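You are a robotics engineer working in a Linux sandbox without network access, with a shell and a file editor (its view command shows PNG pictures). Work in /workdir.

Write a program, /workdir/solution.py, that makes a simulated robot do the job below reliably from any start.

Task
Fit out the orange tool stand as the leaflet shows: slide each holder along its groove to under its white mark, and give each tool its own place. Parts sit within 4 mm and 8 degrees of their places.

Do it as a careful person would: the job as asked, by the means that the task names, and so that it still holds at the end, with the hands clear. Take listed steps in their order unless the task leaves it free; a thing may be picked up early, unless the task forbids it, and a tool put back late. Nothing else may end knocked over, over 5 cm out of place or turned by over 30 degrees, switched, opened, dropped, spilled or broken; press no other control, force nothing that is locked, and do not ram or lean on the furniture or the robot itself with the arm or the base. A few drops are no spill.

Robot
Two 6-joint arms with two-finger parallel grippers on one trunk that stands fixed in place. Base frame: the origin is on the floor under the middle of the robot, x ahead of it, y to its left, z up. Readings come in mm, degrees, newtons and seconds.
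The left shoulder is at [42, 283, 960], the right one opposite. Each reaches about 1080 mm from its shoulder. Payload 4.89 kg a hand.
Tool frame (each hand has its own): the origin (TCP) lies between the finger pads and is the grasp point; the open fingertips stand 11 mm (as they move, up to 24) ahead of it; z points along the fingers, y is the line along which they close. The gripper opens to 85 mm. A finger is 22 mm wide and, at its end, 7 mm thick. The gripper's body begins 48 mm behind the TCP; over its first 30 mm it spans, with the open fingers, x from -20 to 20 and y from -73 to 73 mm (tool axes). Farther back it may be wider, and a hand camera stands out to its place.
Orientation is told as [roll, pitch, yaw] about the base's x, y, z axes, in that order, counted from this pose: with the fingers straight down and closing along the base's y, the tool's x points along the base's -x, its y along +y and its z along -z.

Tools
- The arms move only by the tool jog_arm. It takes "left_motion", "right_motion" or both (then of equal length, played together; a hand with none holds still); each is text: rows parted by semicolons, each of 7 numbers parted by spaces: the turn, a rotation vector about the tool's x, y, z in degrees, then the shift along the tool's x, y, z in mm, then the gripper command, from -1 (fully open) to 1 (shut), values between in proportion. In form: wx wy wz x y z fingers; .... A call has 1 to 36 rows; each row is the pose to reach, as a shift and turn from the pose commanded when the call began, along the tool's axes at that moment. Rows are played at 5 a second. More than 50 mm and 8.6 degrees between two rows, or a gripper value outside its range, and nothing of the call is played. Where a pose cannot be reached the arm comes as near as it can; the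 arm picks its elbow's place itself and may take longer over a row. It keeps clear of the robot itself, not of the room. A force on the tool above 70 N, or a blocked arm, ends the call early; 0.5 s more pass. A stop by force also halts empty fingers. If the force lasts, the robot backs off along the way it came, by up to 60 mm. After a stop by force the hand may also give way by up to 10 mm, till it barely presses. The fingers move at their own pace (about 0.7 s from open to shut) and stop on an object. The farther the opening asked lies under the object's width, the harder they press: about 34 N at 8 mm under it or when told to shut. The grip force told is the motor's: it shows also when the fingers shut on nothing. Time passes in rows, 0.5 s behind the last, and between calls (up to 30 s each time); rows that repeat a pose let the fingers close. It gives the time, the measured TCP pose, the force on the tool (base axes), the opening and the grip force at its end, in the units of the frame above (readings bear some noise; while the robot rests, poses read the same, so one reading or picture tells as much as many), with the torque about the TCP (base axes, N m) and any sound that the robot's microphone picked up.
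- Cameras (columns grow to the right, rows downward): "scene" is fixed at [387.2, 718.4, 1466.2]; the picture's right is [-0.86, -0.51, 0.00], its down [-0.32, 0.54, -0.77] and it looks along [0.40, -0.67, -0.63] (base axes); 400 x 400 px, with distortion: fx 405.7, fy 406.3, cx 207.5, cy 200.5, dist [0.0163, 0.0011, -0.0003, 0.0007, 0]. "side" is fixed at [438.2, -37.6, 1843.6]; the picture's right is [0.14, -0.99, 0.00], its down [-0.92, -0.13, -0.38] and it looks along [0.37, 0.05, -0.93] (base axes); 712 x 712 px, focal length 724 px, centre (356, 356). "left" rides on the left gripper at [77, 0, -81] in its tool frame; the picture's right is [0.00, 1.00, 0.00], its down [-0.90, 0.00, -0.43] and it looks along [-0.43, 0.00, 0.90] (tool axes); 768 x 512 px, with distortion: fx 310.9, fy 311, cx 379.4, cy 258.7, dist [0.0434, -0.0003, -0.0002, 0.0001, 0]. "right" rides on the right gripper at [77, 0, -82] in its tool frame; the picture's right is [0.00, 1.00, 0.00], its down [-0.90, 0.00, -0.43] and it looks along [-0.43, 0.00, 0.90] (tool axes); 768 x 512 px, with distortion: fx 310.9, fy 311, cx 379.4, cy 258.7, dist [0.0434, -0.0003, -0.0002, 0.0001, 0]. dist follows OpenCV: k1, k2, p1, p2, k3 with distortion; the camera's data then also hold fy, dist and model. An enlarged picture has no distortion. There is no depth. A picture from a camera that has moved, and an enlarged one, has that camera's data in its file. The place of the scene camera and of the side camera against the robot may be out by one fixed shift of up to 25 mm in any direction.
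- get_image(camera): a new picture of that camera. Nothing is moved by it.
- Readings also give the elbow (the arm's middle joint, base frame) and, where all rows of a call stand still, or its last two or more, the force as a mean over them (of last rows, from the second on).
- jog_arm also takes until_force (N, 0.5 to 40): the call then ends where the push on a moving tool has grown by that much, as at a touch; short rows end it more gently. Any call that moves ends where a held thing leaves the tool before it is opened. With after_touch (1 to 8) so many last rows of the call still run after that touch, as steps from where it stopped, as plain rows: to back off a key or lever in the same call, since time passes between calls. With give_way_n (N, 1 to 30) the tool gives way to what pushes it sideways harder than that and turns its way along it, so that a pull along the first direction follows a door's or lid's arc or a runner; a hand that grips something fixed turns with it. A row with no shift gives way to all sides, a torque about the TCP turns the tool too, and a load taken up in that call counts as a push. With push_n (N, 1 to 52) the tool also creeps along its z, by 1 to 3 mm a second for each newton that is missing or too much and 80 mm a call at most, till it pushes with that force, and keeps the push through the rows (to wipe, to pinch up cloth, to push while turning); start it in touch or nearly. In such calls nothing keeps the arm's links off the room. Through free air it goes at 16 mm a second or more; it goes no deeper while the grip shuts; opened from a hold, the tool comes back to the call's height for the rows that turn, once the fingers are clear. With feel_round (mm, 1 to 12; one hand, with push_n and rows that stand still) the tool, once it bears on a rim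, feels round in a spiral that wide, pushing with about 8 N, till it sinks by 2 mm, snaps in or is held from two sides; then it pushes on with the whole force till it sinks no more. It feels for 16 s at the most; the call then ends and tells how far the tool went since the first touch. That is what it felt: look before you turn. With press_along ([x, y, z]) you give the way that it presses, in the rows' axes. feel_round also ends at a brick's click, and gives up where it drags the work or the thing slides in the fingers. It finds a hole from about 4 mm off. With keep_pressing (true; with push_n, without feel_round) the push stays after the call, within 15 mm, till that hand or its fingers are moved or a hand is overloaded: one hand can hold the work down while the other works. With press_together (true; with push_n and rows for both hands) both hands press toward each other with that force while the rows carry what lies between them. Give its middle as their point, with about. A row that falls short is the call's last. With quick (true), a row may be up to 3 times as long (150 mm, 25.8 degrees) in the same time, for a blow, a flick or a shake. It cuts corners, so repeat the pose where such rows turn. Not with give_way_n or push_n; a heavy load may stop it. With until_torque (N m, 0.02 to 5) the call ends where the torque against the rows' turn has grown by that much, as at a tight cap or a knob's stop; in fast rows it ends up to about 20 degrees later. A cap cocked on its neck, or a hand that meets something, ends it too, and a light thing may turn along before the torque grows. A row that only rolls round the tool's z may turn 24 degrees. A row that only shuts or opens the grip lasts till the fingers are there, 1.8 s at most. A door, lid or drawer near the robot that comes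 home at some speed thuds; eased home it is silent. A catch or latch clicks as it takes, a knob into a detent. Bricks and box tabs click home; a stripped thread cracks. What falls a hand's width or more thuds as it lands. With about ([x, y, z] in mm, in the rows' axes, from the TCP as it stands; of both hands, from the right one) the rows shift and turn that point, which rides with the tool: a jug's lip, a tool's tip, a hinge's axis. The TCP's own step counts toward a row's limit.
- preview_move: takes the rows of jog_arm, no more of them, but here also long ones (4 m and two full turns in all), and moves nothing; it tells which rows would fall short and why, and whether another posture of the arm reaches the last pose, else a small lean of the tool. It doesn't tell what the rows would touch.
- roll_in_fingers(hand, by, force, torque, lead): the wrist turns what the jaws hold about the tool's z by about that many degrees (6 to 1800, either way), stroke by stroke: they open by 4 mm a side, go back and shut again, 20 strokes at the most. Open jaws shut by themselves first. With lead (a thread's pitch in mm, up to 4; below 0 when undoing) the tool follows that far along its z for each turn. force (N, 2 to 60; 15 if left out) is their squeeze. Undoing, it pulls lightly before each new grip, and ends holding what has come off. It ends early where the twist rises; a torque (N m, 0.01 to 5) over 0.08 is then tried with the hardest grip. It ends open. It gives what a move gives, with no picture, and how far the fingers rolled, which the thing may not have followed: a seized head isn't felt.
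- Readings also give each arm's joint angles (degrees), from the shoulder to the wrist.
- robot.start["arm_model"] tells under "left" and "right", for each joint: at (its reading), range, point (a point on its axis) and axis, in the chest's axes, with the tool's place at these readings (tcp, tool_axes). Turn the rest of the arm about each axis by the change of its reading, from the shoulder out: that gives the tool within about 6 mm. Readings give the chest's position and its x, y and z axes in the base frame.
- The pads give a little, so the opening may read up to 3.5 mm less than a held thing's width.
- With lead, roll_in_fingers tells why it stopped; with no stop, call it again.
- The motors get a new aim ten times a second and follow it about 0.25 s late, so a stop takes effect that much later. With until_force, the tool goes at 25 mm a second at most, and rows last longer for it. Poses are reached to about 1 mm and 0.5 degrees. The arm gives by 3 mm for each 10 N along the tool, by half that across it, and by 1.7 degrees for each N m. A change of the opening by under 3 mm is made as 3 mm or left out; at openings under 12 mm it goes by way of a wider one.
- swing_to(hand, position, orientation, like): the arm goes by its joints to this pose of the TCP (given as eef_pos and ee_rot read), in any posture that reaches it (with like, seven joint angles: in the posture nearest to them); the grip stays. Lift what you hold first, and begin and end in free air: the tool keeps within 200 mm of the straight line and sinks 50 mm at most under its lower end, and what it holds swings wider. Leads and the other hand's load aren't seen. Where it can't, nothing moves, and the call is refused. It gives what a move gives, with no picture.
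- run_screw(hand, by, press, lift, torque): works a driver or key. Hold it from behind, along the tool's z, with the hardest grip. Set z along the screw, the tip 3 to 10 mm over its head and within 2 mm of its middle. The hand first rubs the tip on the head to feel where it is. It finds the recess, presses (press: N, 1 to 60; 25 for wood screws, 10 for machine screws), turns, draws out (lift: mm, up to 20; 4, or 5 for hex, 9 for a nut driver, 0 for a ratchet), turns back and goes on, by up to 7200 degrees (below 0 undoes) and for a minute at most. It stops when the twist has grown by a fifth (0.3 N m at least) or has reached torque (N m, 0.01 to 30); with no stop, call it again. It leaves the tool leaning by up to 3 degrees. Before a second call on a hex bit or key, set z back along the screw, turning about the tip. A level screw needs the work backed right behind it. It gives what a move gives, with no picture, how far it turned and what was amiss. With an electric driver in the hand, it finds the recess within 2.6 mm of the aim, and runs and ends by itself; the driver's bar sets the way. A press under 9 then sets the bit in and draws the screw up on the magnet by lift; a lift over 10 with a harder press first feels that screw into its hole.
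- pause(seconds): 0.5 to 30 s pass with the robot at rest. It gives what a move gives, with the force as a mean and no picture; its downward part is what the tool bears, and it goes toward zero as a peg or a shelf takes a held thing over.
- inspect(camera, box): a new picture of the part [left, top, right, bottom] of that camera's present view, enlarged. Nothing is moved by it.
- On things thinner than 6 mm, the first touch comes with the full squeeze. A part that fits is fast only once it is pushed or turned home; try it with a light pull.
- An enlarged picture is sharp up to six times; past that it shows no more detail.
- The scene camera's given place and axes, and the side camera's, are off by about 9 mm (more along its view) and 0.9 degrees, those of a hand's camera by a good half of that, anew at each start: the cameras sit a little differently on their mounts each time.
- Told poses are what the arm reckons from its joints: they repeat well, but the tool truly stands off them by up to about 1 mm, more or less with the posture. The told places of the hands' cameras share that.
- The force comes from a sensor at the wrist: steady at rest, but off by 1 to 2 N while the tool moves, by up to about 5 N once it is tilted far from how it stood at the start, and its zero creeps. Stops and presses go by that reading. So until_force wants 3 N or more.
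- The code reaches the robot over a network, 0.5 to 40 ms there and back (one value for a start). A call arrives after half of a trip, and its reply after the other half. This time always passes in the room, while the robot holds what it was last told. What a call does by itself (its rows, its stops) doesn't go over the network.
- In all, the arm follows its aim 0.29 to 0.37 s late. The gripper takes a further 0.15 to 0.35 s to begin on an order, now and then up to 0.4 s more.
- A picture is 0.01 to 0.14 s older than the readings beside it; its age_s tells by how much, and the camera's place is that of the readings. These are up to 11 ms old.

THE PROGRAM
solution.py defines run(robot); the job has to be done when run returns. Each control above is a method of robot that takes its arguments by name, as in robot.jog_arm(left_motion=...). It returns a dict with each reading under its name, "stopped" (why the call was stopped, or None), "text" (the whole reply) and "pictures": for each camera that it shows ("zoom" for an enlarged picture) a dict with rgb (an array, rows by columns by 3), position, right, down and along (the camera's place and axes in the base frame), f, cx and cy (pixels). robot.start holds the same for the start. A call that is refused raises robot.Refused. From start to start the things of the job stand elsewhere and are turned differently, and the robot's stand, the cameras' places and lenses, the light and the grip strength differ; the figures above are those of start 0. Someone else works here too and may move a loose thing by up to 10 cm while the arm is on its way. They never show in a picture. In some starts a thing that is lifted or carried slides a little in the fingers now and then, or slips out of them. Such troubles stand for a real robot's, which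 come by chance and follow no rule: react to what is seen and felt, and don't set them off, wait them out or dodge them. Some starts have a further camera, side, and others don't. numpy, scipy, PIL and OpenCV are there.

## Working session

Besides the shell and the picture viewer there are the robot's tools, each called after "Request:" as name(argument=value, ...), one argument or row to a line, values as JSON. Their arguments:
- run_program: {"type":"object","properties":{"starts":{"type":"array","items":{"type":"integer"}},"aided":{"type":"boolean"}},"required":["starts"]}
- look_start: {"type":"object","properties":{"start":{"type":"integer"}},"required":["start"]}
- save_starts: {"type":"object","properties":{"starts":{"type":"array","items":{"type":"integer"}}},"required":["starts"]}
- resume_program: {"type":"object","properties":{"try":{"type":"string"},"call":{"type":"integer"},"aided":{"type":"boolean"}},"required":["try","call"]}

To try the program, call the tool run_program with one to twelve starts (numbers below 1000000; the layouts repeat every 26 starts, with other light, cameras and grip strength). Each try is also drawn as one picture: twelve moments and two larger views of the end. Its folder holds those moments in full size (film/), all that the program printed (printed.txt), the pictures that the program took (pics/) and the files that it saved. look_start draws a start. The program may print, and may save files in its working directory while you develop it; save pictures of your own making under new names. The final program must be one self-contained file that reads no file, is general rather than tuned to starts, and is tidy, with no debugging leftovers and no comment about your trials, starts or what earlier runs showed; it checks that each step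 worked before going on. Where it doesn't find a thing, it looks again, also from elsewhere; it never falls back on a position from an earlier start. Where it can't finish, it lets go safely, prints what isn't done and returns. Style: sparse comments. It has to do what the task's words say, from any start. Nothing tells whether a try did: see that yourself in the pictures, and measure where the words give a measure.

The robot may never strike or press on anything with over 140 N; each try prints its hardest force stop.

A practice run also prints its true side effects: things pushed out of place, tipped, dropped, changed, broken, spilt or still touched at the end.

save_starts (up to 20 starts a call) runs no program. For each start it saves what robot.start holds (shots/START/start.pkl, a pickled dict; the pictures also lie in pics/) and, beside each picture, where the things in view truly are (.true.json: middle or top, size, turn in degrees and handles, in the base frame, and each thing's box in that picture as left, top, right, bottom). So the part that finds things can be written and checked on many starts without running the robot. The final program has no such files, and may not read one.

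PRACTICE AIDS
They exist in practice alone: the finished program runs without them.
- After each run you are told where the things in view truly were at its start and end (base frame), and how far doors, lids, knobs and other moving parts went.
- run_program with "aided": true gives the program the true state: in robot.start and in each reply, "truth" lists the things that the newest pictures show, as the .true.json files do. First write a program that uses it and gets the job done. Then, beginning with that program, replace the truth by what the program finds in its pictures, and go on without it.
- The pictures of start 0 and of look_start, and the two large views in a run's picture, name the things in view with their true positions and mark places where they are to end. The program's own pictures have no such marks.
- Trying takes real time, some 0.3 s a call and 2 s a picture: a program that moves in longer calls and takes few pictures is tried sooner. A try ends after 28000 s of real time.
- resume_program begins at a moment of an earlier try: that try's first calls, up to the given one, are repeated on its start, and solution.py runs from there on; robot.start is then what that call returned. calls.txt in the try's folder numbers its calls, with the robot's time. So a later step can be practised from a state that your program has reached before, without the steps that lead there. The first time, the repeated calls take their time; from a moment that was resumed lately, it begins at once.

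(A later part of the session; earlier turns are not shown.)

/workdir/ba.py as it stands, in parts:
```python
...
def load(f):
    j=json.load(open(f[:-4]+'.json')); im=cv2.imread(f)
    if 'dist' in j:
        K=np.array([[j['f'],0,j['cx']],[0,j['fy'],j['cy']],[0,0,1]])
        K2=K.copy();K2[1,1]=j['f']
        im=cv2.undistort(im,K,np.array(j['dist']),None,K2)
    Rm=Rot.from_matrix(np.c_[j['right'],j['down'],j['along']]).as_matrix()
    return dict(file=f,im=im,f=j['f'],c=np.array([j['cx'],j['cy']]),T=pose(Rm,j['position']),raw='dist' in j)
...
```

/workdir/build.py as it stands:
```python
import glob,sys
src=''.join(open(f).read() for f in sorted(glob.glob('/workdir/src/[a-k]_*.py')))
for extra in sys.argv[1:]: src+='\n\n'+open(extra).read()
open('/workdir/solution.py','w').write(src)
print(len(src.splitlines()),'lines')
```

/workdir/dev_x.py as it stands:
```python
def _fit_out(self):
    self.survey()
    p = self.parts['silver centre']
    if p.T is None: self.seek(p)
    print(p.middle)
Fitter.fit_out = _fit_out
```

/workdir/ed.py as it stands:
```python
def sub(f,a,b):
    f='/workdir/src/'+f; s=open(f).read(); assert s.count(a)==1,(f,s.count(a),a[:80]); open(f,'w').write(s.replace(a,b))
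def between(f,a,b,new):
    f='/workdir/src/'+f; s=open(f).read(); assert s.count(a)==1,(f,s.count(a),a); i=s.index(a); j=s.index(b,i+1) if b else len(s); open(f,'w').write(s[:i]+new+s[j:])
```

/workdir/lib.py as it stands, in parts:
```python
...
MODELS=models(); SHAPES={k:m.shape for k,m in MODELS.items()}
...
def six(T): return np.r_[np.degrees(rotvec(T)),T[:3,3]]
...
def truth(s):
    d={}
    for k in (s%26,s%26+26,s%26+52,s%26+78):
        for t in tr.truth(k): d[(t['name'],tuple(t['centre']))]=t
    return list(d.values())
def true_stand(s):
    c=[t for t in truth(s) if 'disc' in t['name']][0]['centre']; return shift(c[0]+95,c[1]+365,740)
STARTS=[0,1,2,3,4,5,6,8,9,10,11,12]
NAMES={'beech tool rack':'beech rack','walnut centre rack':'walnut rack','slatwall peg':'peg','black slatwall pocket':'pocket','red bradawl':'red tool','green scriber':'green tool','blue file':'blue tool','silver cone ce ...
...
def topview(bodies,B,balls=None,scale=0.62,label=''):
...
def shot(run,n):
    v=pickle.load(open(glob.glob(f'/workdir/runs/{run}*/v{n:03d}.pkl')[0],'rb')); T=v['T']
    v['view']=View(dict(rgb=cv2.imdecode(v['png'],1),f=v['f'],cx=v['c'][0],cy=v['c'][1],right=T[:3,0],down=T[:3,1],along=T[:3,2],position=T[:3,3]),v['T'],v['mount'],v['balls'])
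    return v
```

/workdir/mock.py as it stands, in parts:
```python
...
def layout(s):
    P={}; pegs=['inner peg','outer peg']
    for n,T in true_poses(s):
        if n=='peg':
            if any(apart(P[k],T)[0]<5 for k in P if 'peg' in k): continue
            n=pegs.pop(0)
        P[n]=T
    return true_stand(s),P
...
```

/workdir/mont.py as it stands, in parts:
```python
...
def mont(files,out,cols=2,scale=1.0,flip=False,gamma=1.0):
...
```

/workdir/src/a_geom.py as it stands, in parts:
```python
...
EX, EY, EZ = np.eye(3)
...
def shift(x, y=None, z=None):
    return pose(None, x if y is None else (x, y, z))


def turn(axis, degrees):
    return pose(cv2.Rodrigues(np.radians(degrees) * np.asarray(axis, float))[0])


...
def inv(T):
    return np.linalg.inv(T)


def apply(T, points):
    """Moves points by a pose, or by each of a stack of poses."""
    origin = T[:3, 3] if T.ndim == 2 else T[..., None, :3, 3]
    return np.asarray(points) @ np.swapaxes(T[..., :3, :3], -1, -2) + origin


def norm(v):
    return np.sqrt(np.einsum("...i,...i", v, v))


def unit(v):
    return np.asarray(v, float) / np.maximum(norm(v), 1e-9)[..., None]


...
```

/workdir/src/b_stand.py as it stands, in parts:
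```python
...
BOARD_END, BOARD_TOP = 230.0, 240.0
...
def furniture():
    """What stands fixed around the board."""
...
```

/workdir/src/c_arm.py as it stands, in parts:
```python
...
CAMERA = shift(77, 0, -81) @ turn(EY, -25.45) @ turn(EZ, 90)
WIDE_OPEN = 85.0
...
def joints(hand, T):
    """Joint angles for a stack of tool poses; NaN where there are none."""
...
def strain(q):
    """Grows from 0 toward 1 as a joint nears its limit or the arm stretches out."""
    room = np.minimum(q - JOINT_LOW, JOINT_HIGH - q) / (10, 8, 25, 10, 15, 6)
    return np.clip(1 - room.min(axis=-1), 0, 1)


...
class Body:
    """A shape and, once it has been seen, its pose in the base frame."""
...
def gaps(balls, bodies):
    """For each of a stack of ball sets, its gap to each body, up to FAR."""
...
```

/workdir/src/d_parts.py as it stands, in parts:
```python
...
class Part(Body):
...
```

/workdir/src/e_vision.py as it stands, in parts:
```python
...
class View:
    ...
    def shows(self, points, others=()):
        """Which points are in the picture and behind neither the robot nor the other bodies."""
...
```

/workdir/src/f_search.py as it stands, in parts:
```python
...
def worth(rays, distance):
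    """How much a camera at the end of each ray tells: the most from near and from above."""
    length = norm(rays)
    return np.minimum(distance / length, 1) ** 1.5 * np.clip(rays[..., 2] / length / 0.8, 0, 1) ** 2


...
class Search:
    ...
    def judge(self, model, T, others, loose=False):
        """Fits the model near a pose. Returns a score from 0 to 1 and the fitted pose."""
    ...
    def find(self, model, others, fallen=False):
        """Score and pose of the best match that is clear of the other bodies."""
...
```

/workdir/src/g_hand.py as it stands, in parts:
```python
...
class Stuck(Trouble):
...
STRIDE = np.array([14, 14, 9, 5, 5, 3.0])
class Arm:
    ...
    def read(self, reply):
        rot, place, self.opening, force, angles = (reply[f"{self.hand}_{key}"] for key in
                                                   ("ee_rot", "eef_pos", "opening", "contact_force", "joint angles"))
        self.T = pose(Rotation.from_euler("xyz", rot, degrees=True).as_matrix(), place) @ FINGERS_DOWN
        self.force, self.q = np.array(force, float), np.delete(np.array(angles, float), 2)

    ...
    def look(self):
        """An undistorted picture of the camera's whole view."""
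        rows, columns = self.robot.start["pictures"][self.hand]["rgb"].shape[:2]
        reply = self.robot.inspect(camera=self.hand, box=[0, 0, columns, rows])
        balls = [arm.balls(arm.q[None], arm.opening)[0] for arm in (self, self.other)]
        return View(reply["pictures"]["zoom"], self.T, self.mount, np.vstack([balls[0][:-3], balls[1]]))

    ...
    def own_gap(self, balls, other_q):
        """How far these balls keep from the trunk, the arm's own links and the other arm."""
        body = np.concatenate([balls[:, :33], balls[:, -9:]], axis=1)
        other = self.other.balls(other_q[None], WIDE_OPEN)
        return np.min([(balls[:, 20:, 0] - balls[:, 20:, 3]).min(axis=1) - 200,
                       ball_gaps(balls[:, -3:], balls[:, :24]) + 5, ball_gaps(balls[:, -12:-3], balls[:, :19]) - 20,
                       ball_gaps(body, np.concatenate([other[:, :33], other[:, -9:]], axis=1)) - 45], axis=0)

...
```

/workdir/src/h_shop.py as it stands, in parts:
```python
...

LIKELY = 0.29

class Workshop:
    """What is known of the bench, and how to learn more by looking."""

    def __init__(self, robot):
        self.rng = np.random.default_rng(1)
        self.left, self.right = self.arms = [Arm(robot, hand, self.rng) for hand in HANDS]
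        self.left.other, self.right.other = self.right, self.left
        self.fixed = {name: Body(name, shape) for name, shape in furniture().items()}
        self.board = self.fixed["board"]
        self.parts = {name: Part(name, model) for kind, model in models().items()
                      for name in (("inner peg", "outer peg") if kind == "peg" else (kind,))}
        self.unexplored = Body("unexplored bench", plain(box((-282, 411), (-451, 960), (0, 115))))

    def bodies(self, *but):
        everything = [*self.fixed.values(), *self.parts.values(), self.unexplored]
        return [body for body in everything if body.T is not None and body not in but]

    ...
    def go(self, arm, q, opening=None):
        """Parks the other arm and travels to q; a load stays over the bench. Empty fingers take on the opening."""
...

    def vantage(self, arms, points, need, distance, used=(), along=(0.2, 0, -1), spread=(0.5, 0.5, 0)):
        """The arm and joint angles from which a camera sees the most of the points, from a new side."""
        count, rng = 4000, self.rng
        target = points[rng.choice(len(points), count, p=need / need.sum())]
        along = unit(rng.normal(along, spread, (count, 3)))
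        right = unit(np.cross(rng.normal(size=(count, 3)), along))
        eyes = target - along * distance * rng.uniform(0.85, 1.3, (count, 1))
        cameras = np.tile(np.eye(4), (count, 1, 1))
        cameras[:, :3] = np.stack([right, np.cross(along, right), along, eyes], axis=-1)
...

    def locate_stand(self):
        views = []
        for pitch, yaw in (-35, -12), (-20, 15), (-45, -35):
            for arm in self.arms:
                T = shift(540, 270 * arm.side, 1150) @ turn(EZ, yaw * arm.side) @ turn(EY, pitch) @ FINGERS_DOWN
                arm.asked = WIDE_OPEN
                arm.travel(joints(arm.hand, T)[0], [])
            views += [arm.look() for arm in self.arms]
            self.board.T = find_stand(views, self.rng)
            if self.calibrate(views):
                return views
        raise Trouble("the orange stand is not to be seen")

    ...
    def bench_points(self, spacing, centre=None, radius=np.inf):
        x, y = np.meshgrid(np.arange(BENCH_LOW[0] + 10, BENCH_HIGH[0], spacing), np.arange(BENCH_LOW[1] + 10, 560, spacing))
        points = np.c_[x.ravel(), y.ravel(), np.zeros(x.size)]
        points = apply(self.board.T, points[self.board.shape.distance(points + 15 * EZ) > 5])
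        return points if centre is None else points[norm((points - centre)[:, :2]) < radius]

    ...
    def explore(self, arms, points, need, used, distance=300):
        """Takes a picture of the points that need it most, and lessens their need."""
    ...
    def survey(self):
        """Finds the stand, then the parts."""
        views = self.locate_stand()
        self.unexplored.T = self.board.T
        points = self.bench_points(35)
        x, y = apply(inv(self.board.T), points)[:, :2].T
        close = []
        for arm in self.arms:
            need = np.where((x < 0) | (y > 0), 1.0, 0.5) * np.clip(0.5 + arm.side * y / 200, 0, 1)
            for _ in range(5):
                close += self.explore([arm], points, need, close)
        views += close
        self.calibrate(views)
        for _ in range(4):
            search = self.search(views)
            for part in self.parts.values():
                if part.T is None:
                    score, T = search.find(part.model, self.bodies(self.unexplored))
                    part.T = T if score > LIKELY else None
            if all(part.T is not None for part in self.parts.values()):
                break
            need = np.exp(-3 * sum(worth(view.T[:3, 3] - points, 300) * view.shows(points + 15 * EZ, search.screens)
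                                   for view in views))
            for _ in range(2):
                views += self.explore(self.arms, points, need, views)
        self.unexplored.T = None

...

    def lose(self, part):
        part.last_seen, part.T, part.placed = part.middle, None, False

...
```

View /tmp/m.png

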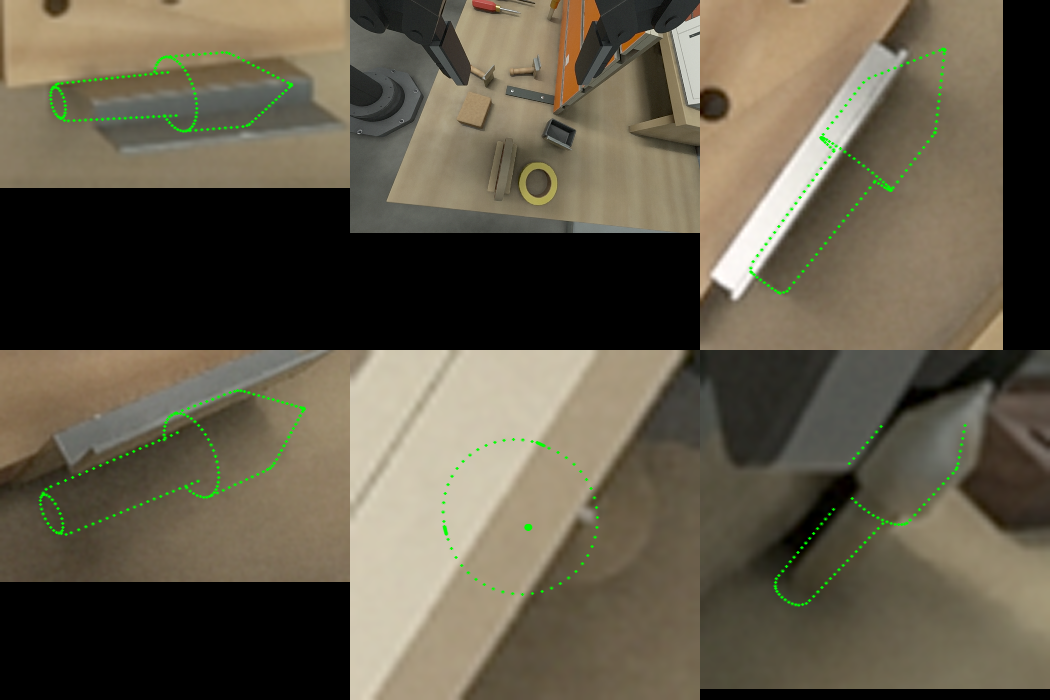

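```bash
cd /workdir && python3 - <<'E'
from ed import *
between('h_shop.py',"    def vantage(","    def locate_stand",'''    def vantage(self, arms, points, need, distance, used=(), along=(0.2, 0, -1), spread=(0.5, 0.5, 0), count=4000):
        """The gain, arm and joint angles from which a camera sees the most of the points, from a new side."""
        rng = self.rng
        target = points[rng.choice(len(points), count, p=need / need.sum())]
        along = unit(rng.normal(along, spread, (count, 3)))
        right = unit(np.cross(rng.normal(size=(count, 3)), along))
        eyes = target - along * distance * rng.uniform(0.85, 1.3, (count, 1))
        cameras = np.tile(np.eye(4), (count, 1, 1))
        cameras[:, :3] = np.stack([right, np.cross(along, right), along, eyes], axis=-1)
        cameras = cameras @ turn(EX, -12)
        options = []
        for arm in arms:
            q = joints(arm.hand, cameras @ inv(CAMERA))
            index = np.flatnonzero(~np.isnan(q[:, 0]))[:3000]
            local = apply(inv(cameras[index]), points)
            x, y = local[..., 0] / local[..., 2], local[..., 1] / local[..., 2]
            seen = (local[..., 2] > 0) & (np.abs(x) < 1.0) & (y > -0.68) & (y < 0.15)
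            seen &= ~past_board(apply(inv(self.board.T), eyes[index])[:, None], apply(inv(self.board.T), points))
            gain = (seen * worth(eyes[index, None] - points, distance)) @ need
            gain *= np.exp(-norm((q[index] - arm.q) * STRIDE) / 3000) * (1 - 0.5 * strain(q[index]))
            for view in used:
                gain *= np.clip(norm(eyes[index] - view.T[:3, 3]) / (0.5 * distance), 0.1, 1)
            options += [(g, arm, q[i]) for g, i in zip(gain, index) if g > 0]
        options.sort(key=lambda option: -option[0])
        for gain, arm, q in options[:300]:
            balls = arm.balls(q[None], WIDE_OPEN)
            if min(gaps(balls, self.bodies()).min(), arm.own_gap(balls, arm.other.rest)[0]) > 18:
                return gain, arm, q
        return 0, None, None

    def view_of(self, point, used, distance=220):
        """A picture of a point on the bench from a new side, in a list that is empty if there is no such side."""
        for scale in 1, 1.5, 2.2:
            _, arm, q = self.vantage(self.arms, point[None], np.ones(1), scale * distance, used, spread=(scale / 2, scale, 0),
                                     count=40000)
            if arm:
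                self.go(arm, q, WIDE_OPEN)
                return [arm.look()]
        return []

''')
sub('h_shop.py','''LIKELY = 0.29

class Workshop:''','''LIKELY = 0.29


def past_board(eyes, points):
    """Which lines of sight the board hides, all in the stand's frame."""
    hidden = False
    for x in 0, 18:
        a, b = eyes - x * EX, points - x * EX
        cross = a + (b - a) * (a[..., :1] / ((a - b)[..., :1] + 1e-9))
        hidden |= (a[..., 0] * b[..., 0] < 0) & (np.abs(cross[..., 1]) < BOARD_END + 8) & (cross[..., 2] < BOARD_TOP + 8)
    return hidden


class Workshop:''')
between('h_shop.py',"        for _ in range(4):\n            search = self.search(views)","    def lose(",'''        for looks in self.behind_board, self.fill_in, self.fill_in, self.fill_in, None:
            search = self.search(views)
            for part in self.parts.values():
                if part.T is None:
                    score, T = search.find(part.model, self.bodies(self.unexplored))
                    part.T = T if score > LIKELY else None
            if looks is None or all(part.T is not None for part in self.parts.values()):
                break
            looks(views)
        self.unexplored.T = None

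    def behind_board(self, views):
        """Adds pictures along the back of the board."""
        for y in 150, -150, 0:
            views += self.view_of(apply(self.board.T, (34, y, 40)), views, 260)

    def fill_in(self, views):
        """Adds pictures of what the others show least."""
        points = self.bench_points(35)
        need = np.exp(-3 * sum(worth(view.T[:3, 3] - points, 300) * view.shows(points + 15 * EZ, [self.board]) for view in views))
        for _ in range(2):
            views += self.explore(self.arms, points, need, views)

    def seek(self, part):
        """Looks for a part that is not where it was: first near there, then all over the bench."""
        views, refuted = [], []
        for centre, radius, looks in [(part.last_seen, 150, 3)] * (part.last_seen is not None) + [(None, np.inf, 10)]:
            points = self.bench_points(30, centre, radius)
            need = np.ones(len(points))
            for k in range(looks if len(points) else 0):
                views += self.explore(self.arms, points, need, views)
                if k == 4:
                    self.behind_board(views)
                score, T = self.search(views, centre, radius).find(part.model, self.bodies(part) + refuted, fallen=True)
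                if score > LIKELY:
                    middle = apply(T, part.shape.middle)
                    closer = self.view_of(middle, views)
                    views += closer
                    score, T = self.search(views, middle, 60).find(part.model, self.bodies(part) + refuted, fallen=True)
                    if score > LIKELY and self.search(closer or views, middle, 60).judge(part.model, T, self.bodies(part))[0] > LIKELY - 0.05:
                        part.T = T
                        return
        part.last_seen = None
        raise Stuck(f"the {part.name} is not to be found")

''')
sub('h_shop.py',"views, refuted = [], []","views = []")
s=open('src/h_shop.py').read().replace(" + refuted",""); open('src/h_shop.py','w').write(s)
E
python3 build.py dev_log.py dev_x.py
```

```text
2026 lines
```

Request:
run_program(
  starts=[5,13,17,21,25],
)

```text
start 5: the program ran to its end; ended at 55 s after 29 calls; force stops 0; side effects: none; picture: runs/018_start5/film.png
truly, at the start (base frame, mm): beech tool rack middle [784.0, 411.0, 766.0], turned -83.0 degrees; walnut centre rack middle [987.0, 463.0, 766.0], turned 71.0 degrees; slatwall peg middle [839.0, -38.0, 763.0], turned -72.0 degrees; slatwall peg middle [739.0, -72.0, 763.0], turned -112.0 degrees; black slatwall pocket middle [940.0, -185.0, 766.0], turned 164.0 degrees; red bradawl middle [738.0, 143.0, 751.0], turned -85.0 degrees; green scriber middle [818.0, 274.0, 751.0], turned -72.0 degrees; blue file middle [760.0, 200.0, 751.0], turned -87.0 degrees; black cup centre middle [862.0, 600.0, 779.0], turned -64.0 degrees; gold ring centre middle [889.0, 172.0, 777.0], turned 68.0 degrees; small sanding disc middle [833.0, -265.0, 795.0], turned -90.0 degrees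; yellow tape roll middle [906.0, -285.0, 752.0], turned 95.0 degrees; small cork block middle [754.0, -163.0, 754.0], turned -6.0 degrees
truly, at the end (base frame, mm): beech tool rack middle [784.0, 411.0, 766.0], turned -83.0 degrees; walnut centre rack middle [987.0, 463.0, 766.0], turned 71.0 degrees; slatwall peg middle [839.0, -38.0, 763.0], turned -72.0 degrees; slatwall peg middle [739.0, -72.0, 763.0], turned -112.0 degrees; black slatwall pocket middle [940.0, -185.0, 766.0], turned 164.0 degrees; red bradawl middle [738.0, 143.0, 751.0], turned -85.0 degrees; green scriber middle [818.0, 274.0, 751.0], turned -72.0 degrees; blue file middle [760.0, 200.0, 751.0], turned -87.0 degrees; silver cone centre middle [963.0, 269.0, 780.0], turned -88.0 degrees; black cup centre middle [862.0, 600.0, 779.0], turned -64.0 degrees; gold ring centre middle [889.0, 172.0, 777.0], turned 68.0 degrees; small sanding disc middle [833.0, -265.0, 795.0], turned -90.0 degrees; yellow tape roll middle [906.0, -285.0, 752.0], turned 95.0 degrees; small cork block middle [754.0, -163.0, 754.0], turned -6.0 degrees; leaflet middle [1229.0, 96.0, 1003.0], turned -90.0 degrees
[962.53 270.54 779.28]

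start 13: the program ran to its end; ended at 51 s after 27 calls; force stops 0; side effects: none; picture: runs/018_start13/film.png
truly, at the start (base frame, mm): beech tool rack middle [857.0, 346.0, 766.0], turned -82.0 degrees; walnut centre rack middle [767.0, 262.0, 766.0], turned 91.0 degrees; slatwall peg middle [771.0, -86.0, 763.0], turned -76.0 degrees; slatwall peg middle [830.0, -158.0, 763.0], turned -92.0 degrees; black slatwall pocket middle [935.0, -170.0, 766.0], turned 27.0 degrees; red bradawl middle [829.0, -20.0, 751.0], turned -86.0 degrees; green scriber middle [813.0, 133.0, 751.0], turned -112.0 degrees; blue file middle [797.0, 45.0, 751.0], turned -87.0 degrees; silver cone centre middle [893.0, -98.0, 780.0], turned 122.0 degrees; black cup centre middle [874.0, 225.0, 779.0], turned 141.0 degrees; gold ring centre middle [1029.0, 204.0, 777.0], turned -160.0 degrees; small sanding disc middle [883.0, -415.0, 795.0], turned -90.0 degrees; yellow tape roll middle [790.0, -262.0, 752.0], turned -117.0 degrees; small cork block middle [950.0, -307.0, 754.0], turned 30.0 degrees
truly, at the end (base frame, mm): beech tool rack middle [857.0, 346.0, 766.0], turned -82.0 degrees; walnut centre rack middle [767.0, 262.0, 766.0], turned 91.0 degrees; slatwall peg middle [771.0, -86.0, 763.0], turned -76.0 degrees; slatwall peg middle [830.0, -158.0, 763.0], turned -92.0 degrees; black slatwall pocket middle [935.0, -170.0, 766.0], turned 27.0 degrees; red bradawl middle [829.0, -20.0, 751.0], turned -86.0 degrees; green scriber middle [813.0, 133.0, 751.0], turned -112.0 degrees; blue file middle [797.0, 45.0, 751.0], turned -87.0 degrees; silver cone centre middle [893.0, -98.0, 780.0], turned 122.0 degrees; black cup centre middle [874.0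, 225.0, 779.0], turned 141.0 degrees; gold ring centre middle [1029.0, 204.0, 777.0], turned -160.0 degrees; small sanding disc middle [883.0, -415.0, 795.0], turned -90.0 degrees; yellow tape roll middle [790.0, -262.0, 752.0], turned -117.0 degrees; small cork block middle [950.0, -307.0, 754.0], turned 30.0 degrees; leaflet middle [1283.0, -55.0, 1003.0], turned -89.0 degrees
[892.65 -98.59 779.66]

start 17: the program ran to its end; ended at 55 s after 28 calls; force stops 0; side effects: none; picture: runs/018_start17/film.png
truly, at the start (base frame, mm): beech tool rack middle [945.0, 141.0, 766.0], turned 124.0 degrees; walnut centre rack middle [717.0, 164.0, 766.0], turned -57.0 degrees; slatwall peg middle [803.0, -196.0, 763.0], turned -71.0 degrees; slatwall peg middle [769.0, -317.0, 763.0], turned -61.0 degrees; black slatwall pocket middle [880.0, -462.0, 766.0], turned 115.0 degrees; red bradawl middle [703.0, -123.0, 751.0], turned -97.0 degrees; green scriber middle [721.0, -5.0, 751.0], turned -89.0 degrees; blue file middle [724.0, -56.0, 751.0], turned -90.0 degrees; silver cone centre middle [726.0, 271.0, 780.0], turned -50.0 degrees; black cup centre middle [811.0, 330.0, 779.0], turned 20.0 degrees; gold ring centre middle [714.0, 51.0, 777.0], turned -4.0 degrees; small sanding disc middle [783.0, -515.0, 795.0], turned -90.0 degrees; yellow tape roll middle [681.0, -447.0, 752.0], turned 74.0 degrees; small cork block middle [792.0, -410.0, 754.0], turned 8.0 degrees
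truly, at the end (base frame, mm): beech tool rack middle [945.0, 141.0, 766.0], turned 124.0 degrees; walnut centre rack middle [717.0, 164.0, 766.0], turned -57.0 degrees; slatwall peg middle [803.0, -196.0, 763.0], turned -71.0 degrees; slatwall peg middle [769.0, -317.0, 763.0], turned -61.0 degrees; black slatwall pocket middle [880.0, -462.0, 766.0], turned 115.0 degrees; red bradawl middle [703.0, -123.0, 751.0], turned -97.0 degrees; green scriber middle [721.0, -5.0, 751.0], turned -89.0 degrees; blue file middle [724.0, -56.0, 751.0], turned -90.0 degrees; silver cone centre middle [726.0, 271.0, 780.0], turned -50.0 degrees; black cup centre middle [811.0, 330.0, 779.0], turned 20.0 degrees; gold ring centre middle [714.0, 51.0, 777.0], turned -4.0 degrees; small sanding disc middle [783.0, -515.0, 795.0], turned -90.0 degrees; yellow tape roll middle [681.0, -447.0, 752.0], turned 74.0 degrees; small cork block middle [792.0, -410.0, 754.0], turned 8.0 degrees; leaflet middle [1177.0, -134.0, 1003.0], turned -90.0 degrees
[725.47 271.71 780.69]

start 21: the program ran to its end; ended at 52 s after 27 calls; force stops 0; side effects: none; picture: runs/018_start21/film.png
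truly, at the start (base frame, mm): beech tool rack middle [1023.0, 73.0, 766.0], turned -10.0 degrees; walnut centre rack middle [713.0, 140.0, 766.0], turned -133.0 degrees; slatwall peg middle [696.0, -180.0, 763.0], turned -75.0 degrees; slatwall peg middle [693.0, -272.0, 763.0], turned -118.0 degrees; black slatwall pocket middle [803.0, -245.0, 766.0], turned -167.0 degrees; red bradawl middle [686.0, -97.0, 751.0], turned -79.0 degrees; green scriber middle [715.0, 27.0, 751.0], turned -92.0 degrees; blue file middle [799.0, -31.0, 751.0], turned -96.0 degrees; silver cone centre middle [866.0, -151.0, 780.0], turned 9.0 degrees; black cup centre middle [815.0, 326.0, 779.0], turned -59.0 degrees; gold ring centre middle [679.0, 259.0, 777.0], turned 132.0 degrees; small sanding disc middle [783.0, -515.0, 795.0], turned -90.0 degrees; yellow tape roll middle [662.0, -487.0, 752.0], turned -15.0 degrees; small cork block middle [899.0, -468.0, 754.0], turned 29.0 degrees; walnut segment middle [660.0, 364.0, 751.0], turned -87.0 degrees; walnut segment middle [718.0, 364.0, 751.0], turned -91.0 degrees
truly, at the end (base frame, mm): beech tool rack middle [1023.0, 73.0, 766.0], turned -10.0 degrees; walnut centre rack middle [713.0, 140.0, 766.0], turned -133.0 degrees; slatwall peg middle [696.0, -180.0, 763.0], turned -75.0 degrees; slatwall peg middle [693.0, -272.0, 763.0], turned -118.0 degrees; black slatwall pocket middle [803.0, -245.0, 766.0], turned -167.0 degrees; red bradawl middle [686.0, -97.0, 751.0], turned -79.0 degrees; green scriber middle [715.0, 27.0, 751.0], turned -92.0 degrees; blue file middle [799.0, -31.0, 751.0], turned -96.0 degrees; silver cone centre middle [866.0, -151.0, 780.0], turned 9.0 degrees; black cup centre middle [815.0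, 326.0, 779.0], turned -59.0 degrees; gold ring centre middle [679.0, 259.0, 777.0], turned 132.0 degrees; small sanding disc middle [783.0, -515.0, 795.0], turned -90.0 degrees; yellow tape roll middle [662.0, -487.0, 752.0], turned -15.0 degrees; small cork block middle [899.0, -468.0, 754.0], turned 29.0 degrees
[ 866.41 -150.07  781.05]

start 25: the program ran to its end; ended at 68 s after 35 calls; force stops 0; side effects: none; picture: runs/018_start25/film.png
truly, at the start (base frame, mm): beech tool rack middle [942.0, -536.0, 766.0], turned 29.0 degrees; walnut centre rack middle [927.0, -343.0, 766.0], turned 98.0 degrees; slatwall peg middle [632.0, -254.0, 763.0], turned 176.0 degrees; slatwall peg middle [543.0, -302.0, 763.0], turned -152.0 degrees; black slatwall pocket middle [282.0, -261.0, 766.0], turned 163.0 degrees; red bradawl middle [685.0, -388.0, 751.0], turned -180.0 degrees; green scriber middle [825.0, -365.0, 751.0], turned -168.0 degrees; blue file middle [749.0, -332.0, 751.0], turned 180.0 degrees; silver cone centre middle [1101.0, -250.0, 780.0], turned 164.0 degrees; black cup centre middle [925.0, -251.0, 779.0], turned -37.0 degrees; gold ring centre middle [1056.0, -593.0, 777.0], turned 140.0 degrees; small sanding disc middle [285.0, -383.0, 795.0], turned -180.0 degrees; yellow tape roll middle [413.0, -590.0, 752.0], turned 99.0 degrees; small cork block middle [374.0, -254.0, 754.0], turned -95.0 degrees; leaflet middle [648.0, -774.0, 1003.0], turned -180.0 degrees
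truly, at the end (base frame, mm): beech tool rack middle [942.0, -536.0, 766.0], turned 29.0 degrees; walnut centre rack middle [927.0, -343.0, 766.0], turned 98.0 degrees; slatwall peg middle [632.0, -254.0, 763.0], turned 176.0 degrees; slatwall peg middle [543.0, -302.0, 763.0], turned -152.0 degrees; black slatwall pocket middle [282.0, -261.0, 766.0], turned 163.0 degrees; red bradawl middle [685.0, -388.0, 751.0], turned -180.0 degrees; green scriber middle [825.0, -365.0, 751.0], turned -168.0 degrees; blue file middle [749.0, -332.0, 751.0], turned 180.0 degrees; silver cone centre middle [1101.0, -250.0, 780.0], turned 164.0 degrees; black cup centre middle [925.0, -251.0, 779.0], turned -37.0 degrees; gold ring centre middle [1056.0, -593.0, 777.0], turned 140.0 degrees; small sanding disc middle [285.0, -383.0, 795.0], turned -180.0 degrees; yellow tape roll middle [413.0, -590.0, 752.0], turned 99.0 degrees; small cork block middle [374.0, -254.0, 754.0], turned -95.0 degrees; leaflet middle [648.0, -774.0, 1003.0], turned -180.0 degrees
[1101.6  -249.02  781.1 ]
```

```bash
cd /workdir && grep -h -A14 survey runs/018_start25/log.txt | cut -c1-120; grep -h survey runs/018_start{13,17,21}/log.txt | cut -c1-100
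```

```text
[35 t68 c38] survey [  -0.     -0.    -89.97  650.36 -478.21  739.6 ] [  0.41   0.19  -0.31   1.14  -3.37 -11.45] [ 0.26
     red tool [ 684.85 -387.5   751.06]
     green tool [ 825.04 -364.63  751.02]
     blue tool [ 748.81 -331.66  750.83]
     tape [ 412.54 -589.75  752.07]
     disc [ 285.17 -382.62  795.46]
     gold centre [1056.44 -592.11  777.85]
     walnut rack [ 927.84 -342.77  765.93]
     pocket [ 282.23 -261.05  766.27]
     beech rack [ 942.49 -535.93  765.9 ]
     cork block [ 373.98 -254.5   754.98]
     black centre [ 925.28 -250.7   780.13]
     silver centre [1101.6  -249.02  781.1 ]
     inner peg [ 542.74 -301.47  762.98]
     outer peg [ 631.63 -253.69  762.06]
[27 t51 c39] survey [  0.    -0.    -0.05 978.03 -50.71 738.68] [-0.4  -0.19  0.09  1.66 -1.85  2.9 
[28 t55 c40] survey [   0.     -0.01    0.04  878.73 -150.33  739.53] [-0.08  0.35 -0.52  3.17  6.66
[27 t52 c35] survey [  -0.     -0.01    0.06  879.08 -149.37  739.61] [-0.03  0.22 -0.68  0.7   0.48
```

Request:
look_start(
  start=25,
)

```text
t: 0.0
left_eef_pos: [382.1, -68.9, 1169.7]
left_ee_rot: [0.0, 0.0, 0.0]
left_contact_force: [0.0, 0.0, 0.0]
left_ft_torque: [0.0, 0.0, 0.0]
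left_opening: 85.2
left_gripper_force: 0.1
left_joint angles: [43.4, 10.8, 0.0, 74.3, 85.0, 90.0, 43.4]
left_elbow: [113.0, 359.9, 1378.2]
right_eef_pos: [380.2, -520.6, 1185.1]
right_ee_rot: [-0.1, 0.0, 0.1]
right_contact_force: [0.0, 0.0, 0.0]
right_ft_torque: [0.0, 0.0, 0.0]
right_opening: 85.2
right_gripper_force: 0.0
right_joint angles: [-41.0, -24.5, 0.0, 102.6, 78.2, 90.0, -41.0]
right_elbow: [-68.0, -299.1, 1347.1]
chest position: [-0.1, -0.0, 960.0]
chest axes: [[1.0, 0.0004, 0.0], [-0.0004, 1.0, 0.0], [0.0, 0.0, 1.0]]
pictures: runs/019_start25/pics/000_scene.png, runs/019_start25/pics/000_right.png, runs/019_start25/pics/000_left.png, runs/019_start25/pics/000_side.png
```

```bash
cd /workdir && python3 - <<'E'
exec(open('/workdir/lib.py').read())
ims=[cv2.imread(f'runs/019_start25/pics/000_{n}.png') for n in ('scene','side')]
ims=[cv2.resize(i,(512,512)) for i in ims]
for k in (1,2,3,4):
    v=shot('018_start25',k); im=(255*(v['view'].rgb[...,::-1]/255.)**0.7).astype(np.uint8)[::-1,::-1].copy(); ims.append(cv2.resize(im,(512,341)))
mont(ims,'/tmp/m.png',3)
E
head -30 runs/018_start25/log.txt | cut -c1-100
```

```text
[3 t6 c1]    look 1 l
[4 t6 c1]    look 2 r
[7 t11 c1]    look 3 l
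[8 t11 c1]    look 4 r
[11 t18 c2]    look 5 l
[12 t18 c2]    look 6 r
[15 t28 c4]    look 7 l
[17 t30 c5]    look 8 l
[19 t32 c5]    look 9 l
[21 t35 c5]    look 10 l
[23 t37 c5]    look 11 l
[26 t46 c5]    look 12 r
[29 t53 c5]    look 13 r
[31 t57 c6]    look 14 r
[33 t64 c6]    look 15 r
[35 t68 c7]    look 16 r
[35 t68 c13]    find red tool 0.58
[35 t68 c16]    find green tool 0.64
[35 t68 c20]    find blue tool 0.62
[35 t68 c20]    find tape 0.66
[35 t68 c23]    find disc 0.39
[35 t68 c24]    find gold centre 0.62
[35 t68 c26]    find walnut rack 0.62
[35 t68 c28]    find pocket 0.46
[35 t68 c31]    find beech rack 0.31
[35 t68 c33]    find cork block 0.65
[35 t68 c33]    find black centre 0.68
[35 t68 c34]    find silver centre 0.65
[35 t68 c36]    find inner peg 0.56
[35 t68 c38]    find inner peg 0.61
```

View /tmp/m.png

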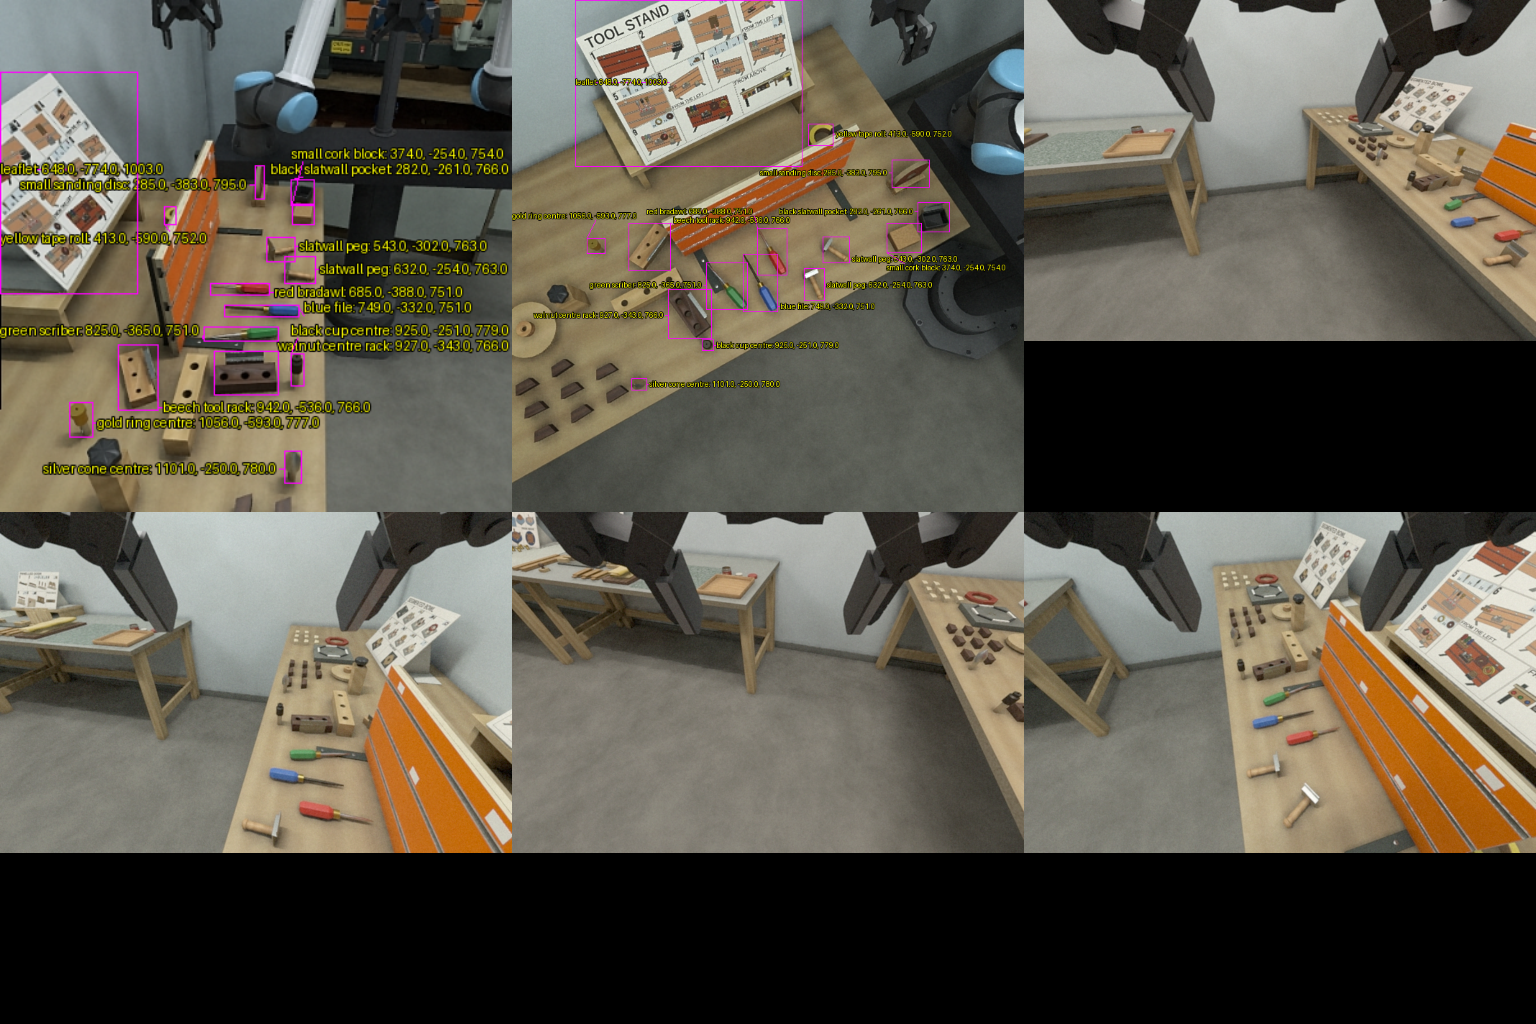

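Request:
save_starts(
  starts=[13,14,15,16,17,18,19,20,21,22,23,24,25,40,41,42,44,45,46,48],
)

```text
shots/13: start.pkl, pics/000_scene.true.json, pics/000_right.true.json, pics/000_left.true.json, pics/000_side.true.json
shots/14: start.pkl, pics/000_scene.true.json, pics/000_right.true.json, pics/000_left.true.json, pics/000_side.true.json
shots/15: start.pkl, pics/000_scene.true.json, pics/000_right.true.json, pics/000_left.true.json, pics/000_side.true.json
shots/16: start.pkl, pics/000_scene.true.json, pics/000_right.true.json, pics/000_left.true.json, pics/000_side.true.json
shots/17: start.pkl, pics/000_scene.true.json, pics/000_right.true.json, pics/000_left.true.json, pics/000_side.true.json
shots/18: start.pkl, pics/000_scene.true.json, pics/000_right.true.json, pics/000_left.true.json, pics/000_side.true.json
shots/19: start.pkl, pics/000_scene.true.json, pics/000_right.true.json, pics/000_left.true.json, pics/000_side.true.json
shots/20: start.pkl, pics/000_scene.true.json, pics/000_right.true.json, pics/000_left.true.json, pics/000_side.true.json
shots/21: start.pkl, pics/000_scene.true.json, pics/000_right.true.json, pics/000_left.true.json, pics/000_side.true.json
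shots/22: start.pkl, pics/000_scene.true.json, pics/000_right.true.json, pics/000_left.true.json, pics/000_side.true.json
shots/23: start.pkl, pics/000_scene.true.json, pics/000_right.true.json, pics/000_left.true.json, pics/000_side.true.json
shots/24: start.pkl, pics/000_scene.true.json, pics/000_right.true.json, pics/000_left.true.json, pics/000_side.true.json
shots/25: start.pkl, pics/000_scene.true.json, pics/000_right.true.json, pics/000_left.true.json, pics/000_side.true.json
shots/40: start.pkl, pics/000_scene.true.json, pics/000_right.true.json, pics/000_left.true.json, pics/000_side.true.json
shots/41: start.pkl, pics/000_scene.true.json, pics/000_right.true.json, pics/000_left.true.json, pics/000_side.true.json
shots/42: start.pkl, pics/000_scene.true.json, pics/000_right.true.json, pics/000_left.true.json, pics/000_side.true.json
shots/44: start.pkl, pics/000_scene.true.json, pics/000_right.true.json, pics/000_left.true.json, pics/000_side.true.json
shots/45: start.pkl, pics/000_scene.true.json, pics/000_right.true.json, pics/000_left.true.json, pics/000_side.true.json
shots/46: start.pkl, pics/000_scene.true.json, pics/000_right.true.json, pics/000_left.true.json, pics/000_side.true.json
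shots/48: start.pkl, pics/000_scene.true.json, pics/000_right.true.json, pics/000_left.true.json, pics/000_side.true.json
```

Request:
save_starts(
  starts=[39,43,47,49,50,51,66,67,68,70,71,72,74,75,76,77],
)

```text
shots/39: start.pkl, pics/000_scene.true.json, pics/000_right.true.json, pics/000_left.true.json, pics/000_side.true.json
shots/43: start.pkl, pics/000_scene.true.json, pics/000_right.true.json, pics/000_left.true.json, pics/000_side.true.json
shots/47: start.pkl, pics/000_scene.true.json, pics/000_right.true.json, pics/000_left.true.json, pics/000_side.true.json
shots/49: start.pkl, pics/000_scene.true.json, pics/000_right.true.json, pics/000_left.true.json, pics/000_side.true.json
shots/50: start.pkl, pics/000_scene.true.json, pics/000_right.true.json, pics/000_left.true.json, pics/000_side.true.json
shots/51: start.pkl, pics/000_scene.true.json, pics/000_right.true.json, pics/000_left.true.json, pics/000_side.true.json
shots/66: start.pkl, pics/000_scene.true.json, pics/000_right.true.json, pics/000_left.true.json, pics/000_side.true.json
shots/67: start.pkl, pics/000_scene.true.json, pics/000_right.true.json, pics/000_left.true.json, pics/000_side.true.json
shots/68: start.pkl, pics/000_scene.true.json, pics/000_right.true.json, pics/000_left.true.json, pics/000_side.true.json
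shots/70: start.pkl, pics/000_scene.true.json, pics/000_right.true.json, pics/000_left.true.json, pics/000_side.true.json
shots/71: start.pkl, pics/000_scene.true.json, pics/000_right.true.json, pics/000_left.true.json, pics/000_side.true.json
shots/72: start.pkl, pics/000_scene.true.json, pics/000_right.true.json, pics/000_left.true.json, pics/000_side.true.json
shots/74: start.pkl, pics/000_scene.true.json, pics/000_right.true.json, pics/000_left.true.json, pics/000_side.true.json
shots/75: start.pkl, pics/000_scene.true.json, pics/000_right.true.json, pics/000_left.true.json, pics/000_side.true.json
shots/76: start.pkl, pics/000_scene.true.json, pics/000_right.true.json, pics/000_left.true.json, pics/000_side.true.json
shots/77: start.pkl, pics/000_scene.true.json, pics/000_right.true.json, pics/000_left.true.json, pics/000_side.true.json
```

```bash
cd /workdir && python3 - <<'E'
s=open('lib.py').read()
s=s.replace("""    c=[t for t in truth(s) if 'disc' in t['name']][0]['centre']; return shift(c[0]+95,c[1]+365,740)""",
"""    t=[t for t in truth(s) if 'disc' in t['name']][0]; c=t['centre']; return shift(c[0],c[1],740)@turn(EZ,t['yaw']+90)@shift(95,365,0)""")
s=s.replace("""        for t in tr.truth(k): d[(t['name'],tuple(t['centre']))]=t
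    return list(d.values())""","""        for t in tr.truth(k):
            if not any(o['name']==t['name'] and np.abs(np.subtract(o['centre'],t['centre'])).max()<4 for o in d.values()): d[(t['name'],tuple(t['centre']))]=t
    if s%26==5: d['x']=dict(name='silver cone centre',centre=[963,269,780],yaw=-88)
    return list(d.values())""")
s=s.replace("STARTS=[0,1,2,3,4,5,6,8,9,10,11,12]","STARTS=range(26)")
open('lib.py','w').write(s)
E
cat > t17.py <<'E'
exec(open('/workdir/mock.py').read().split("if __name__")[0])
ims=[]
for s in range(26):
    B,P=layout(s); F=[Body(n,sh,B) for n,sh in furniture().items()]
    parts=[]
    for n,T in P.items():
        p=Part(n,MODELS['peg' if 'peg' in n else n]); p.T=T; parts.append(p)
    st=pickle.load(open(f'shots/{s}/start.pkl','rb'))
    print(s,six(B)[2:5],len(P),[n for n in MODELS if n not in P and n!='peg'],st['left_eef_pos'],st['right_eef_pos'])
    ims.append(topview(F+parts,B,None,0.36,f'{s} {six(B)[2:5].round()}'))
mont(ims,'/tmp/m.png',4)
E
python3 t17.py
```

```text
0 [  0. 878.   0.] 14 [] [513.1, 226.1, 1194.1] [455.1, -134.0, 1191.2]
1 [  0. 978.   0.] 14 [] [508.5, 237.2, 1156.2] [581.6, -156.9, 1115.4]
2 [  0. 878. 100.] 14 [] [589.8, 354.6, 1102.4] [531.8, -176.9, 1154.6]
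3 [  0. 928.   0.] 14 [] [516.2, 291.7, 1137.9] [509.2, -233.1, 1121.0]
4 [  0. 928. 100.] 14 [] [457.2, 386.4, 1136.6] [388.0, -26.5, 1187.2]
5 [  0. 928. 100.] 14 [] [511.2, 320.4, 1186.9] [459.3, -118.8, 1174.3]
6 [  0. 878.   0.] 14 [] [480.7, 288.6, 1131.2] [538.3, -157.9, 1172.3]
7 [  0. 878.  50.] 14 [] [484.0, 283.4, 1160.4] [522.2, -203.4, 1158.8]
8 [  0. 878. -50.] 14 [] [583.4, 214.9, 1148.9] [526.0, -192.8, 1129.6]
9 [  0. 878.   0.] 14 [] [523.2, 202.0, 1197.7] [537.0, -160.3, 1102.4]
10 [  0. 878. -50.] 14 [] [613.1, 230.4, 1096.4] [588.3, -290.5, 1142.6]
11 [  0. 878. -50.] 14 [] [546.0, 263.2, 1170.9] [559.1, -207.3, 1100.3]
12 [  0. 928.  50.] 14 [] [572.0, 350.0, 1129.5] [467.1, -80.8, 1171.1]
13 [  0. 978. -50.] 14 [] [492.9, 266.9, 1177.7] [588.6, -251.0, 1134.2]
14 [  0. 928. -50.] 14 [] [497.5, 257.3, 1100.5] [533.3, -271.2, 1161.5]
15 [ -90.  700. -228.] 14 [] [469.5, 71.5, 1135.6] [575.7, -412.7, 1128.4]
16 [  0. 878.  50.] 14 [] [590.9, 257.6, 1166.7] [458.1, -120.5, 1197.6]
17 [   0.  878. -150.] 14 [] [455.4, 132.7, 1197.5] [522.1, -312.9, 1144.5]
18 [-45.   727.27 121.92] 14 [] [552.5, 479.6, 1194.6] [472.8, -42.1, 1177.4]
19 [  0. 878.   0.] 14 [] [526.2, 193.5, 1146.0] [581.9, -262.1, 1102.4]
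20 [  0. 878.  50.] 14 [] [541.1, 352.4, 1144.0] [537.0, -159.7, 1117.2]
21 [   0.  878. -150.] 14 [] [563.7, 202.4, 1109.1] [574.4, -323.1, 1169.3]
22 [  0. 878. -50.] 14 [] [571.2, 200.9, 1131.7] [629.1, -371.5, 1116.9]
23 [  0. 928.  50.] 14 [] [628.5, 349.9, 1118.0] [544.7, -134.9, 1162.0]
24 [ -45.    797.27 -444.08] 14 [] [385.7, -48.9, 1196.2] [468.5, -526.2, 1106.8]
25 [ -90.  650. -478.] 14 [] [382.1, -68.9, 1169.7] [380.2, -520.6, 1185.1]
```

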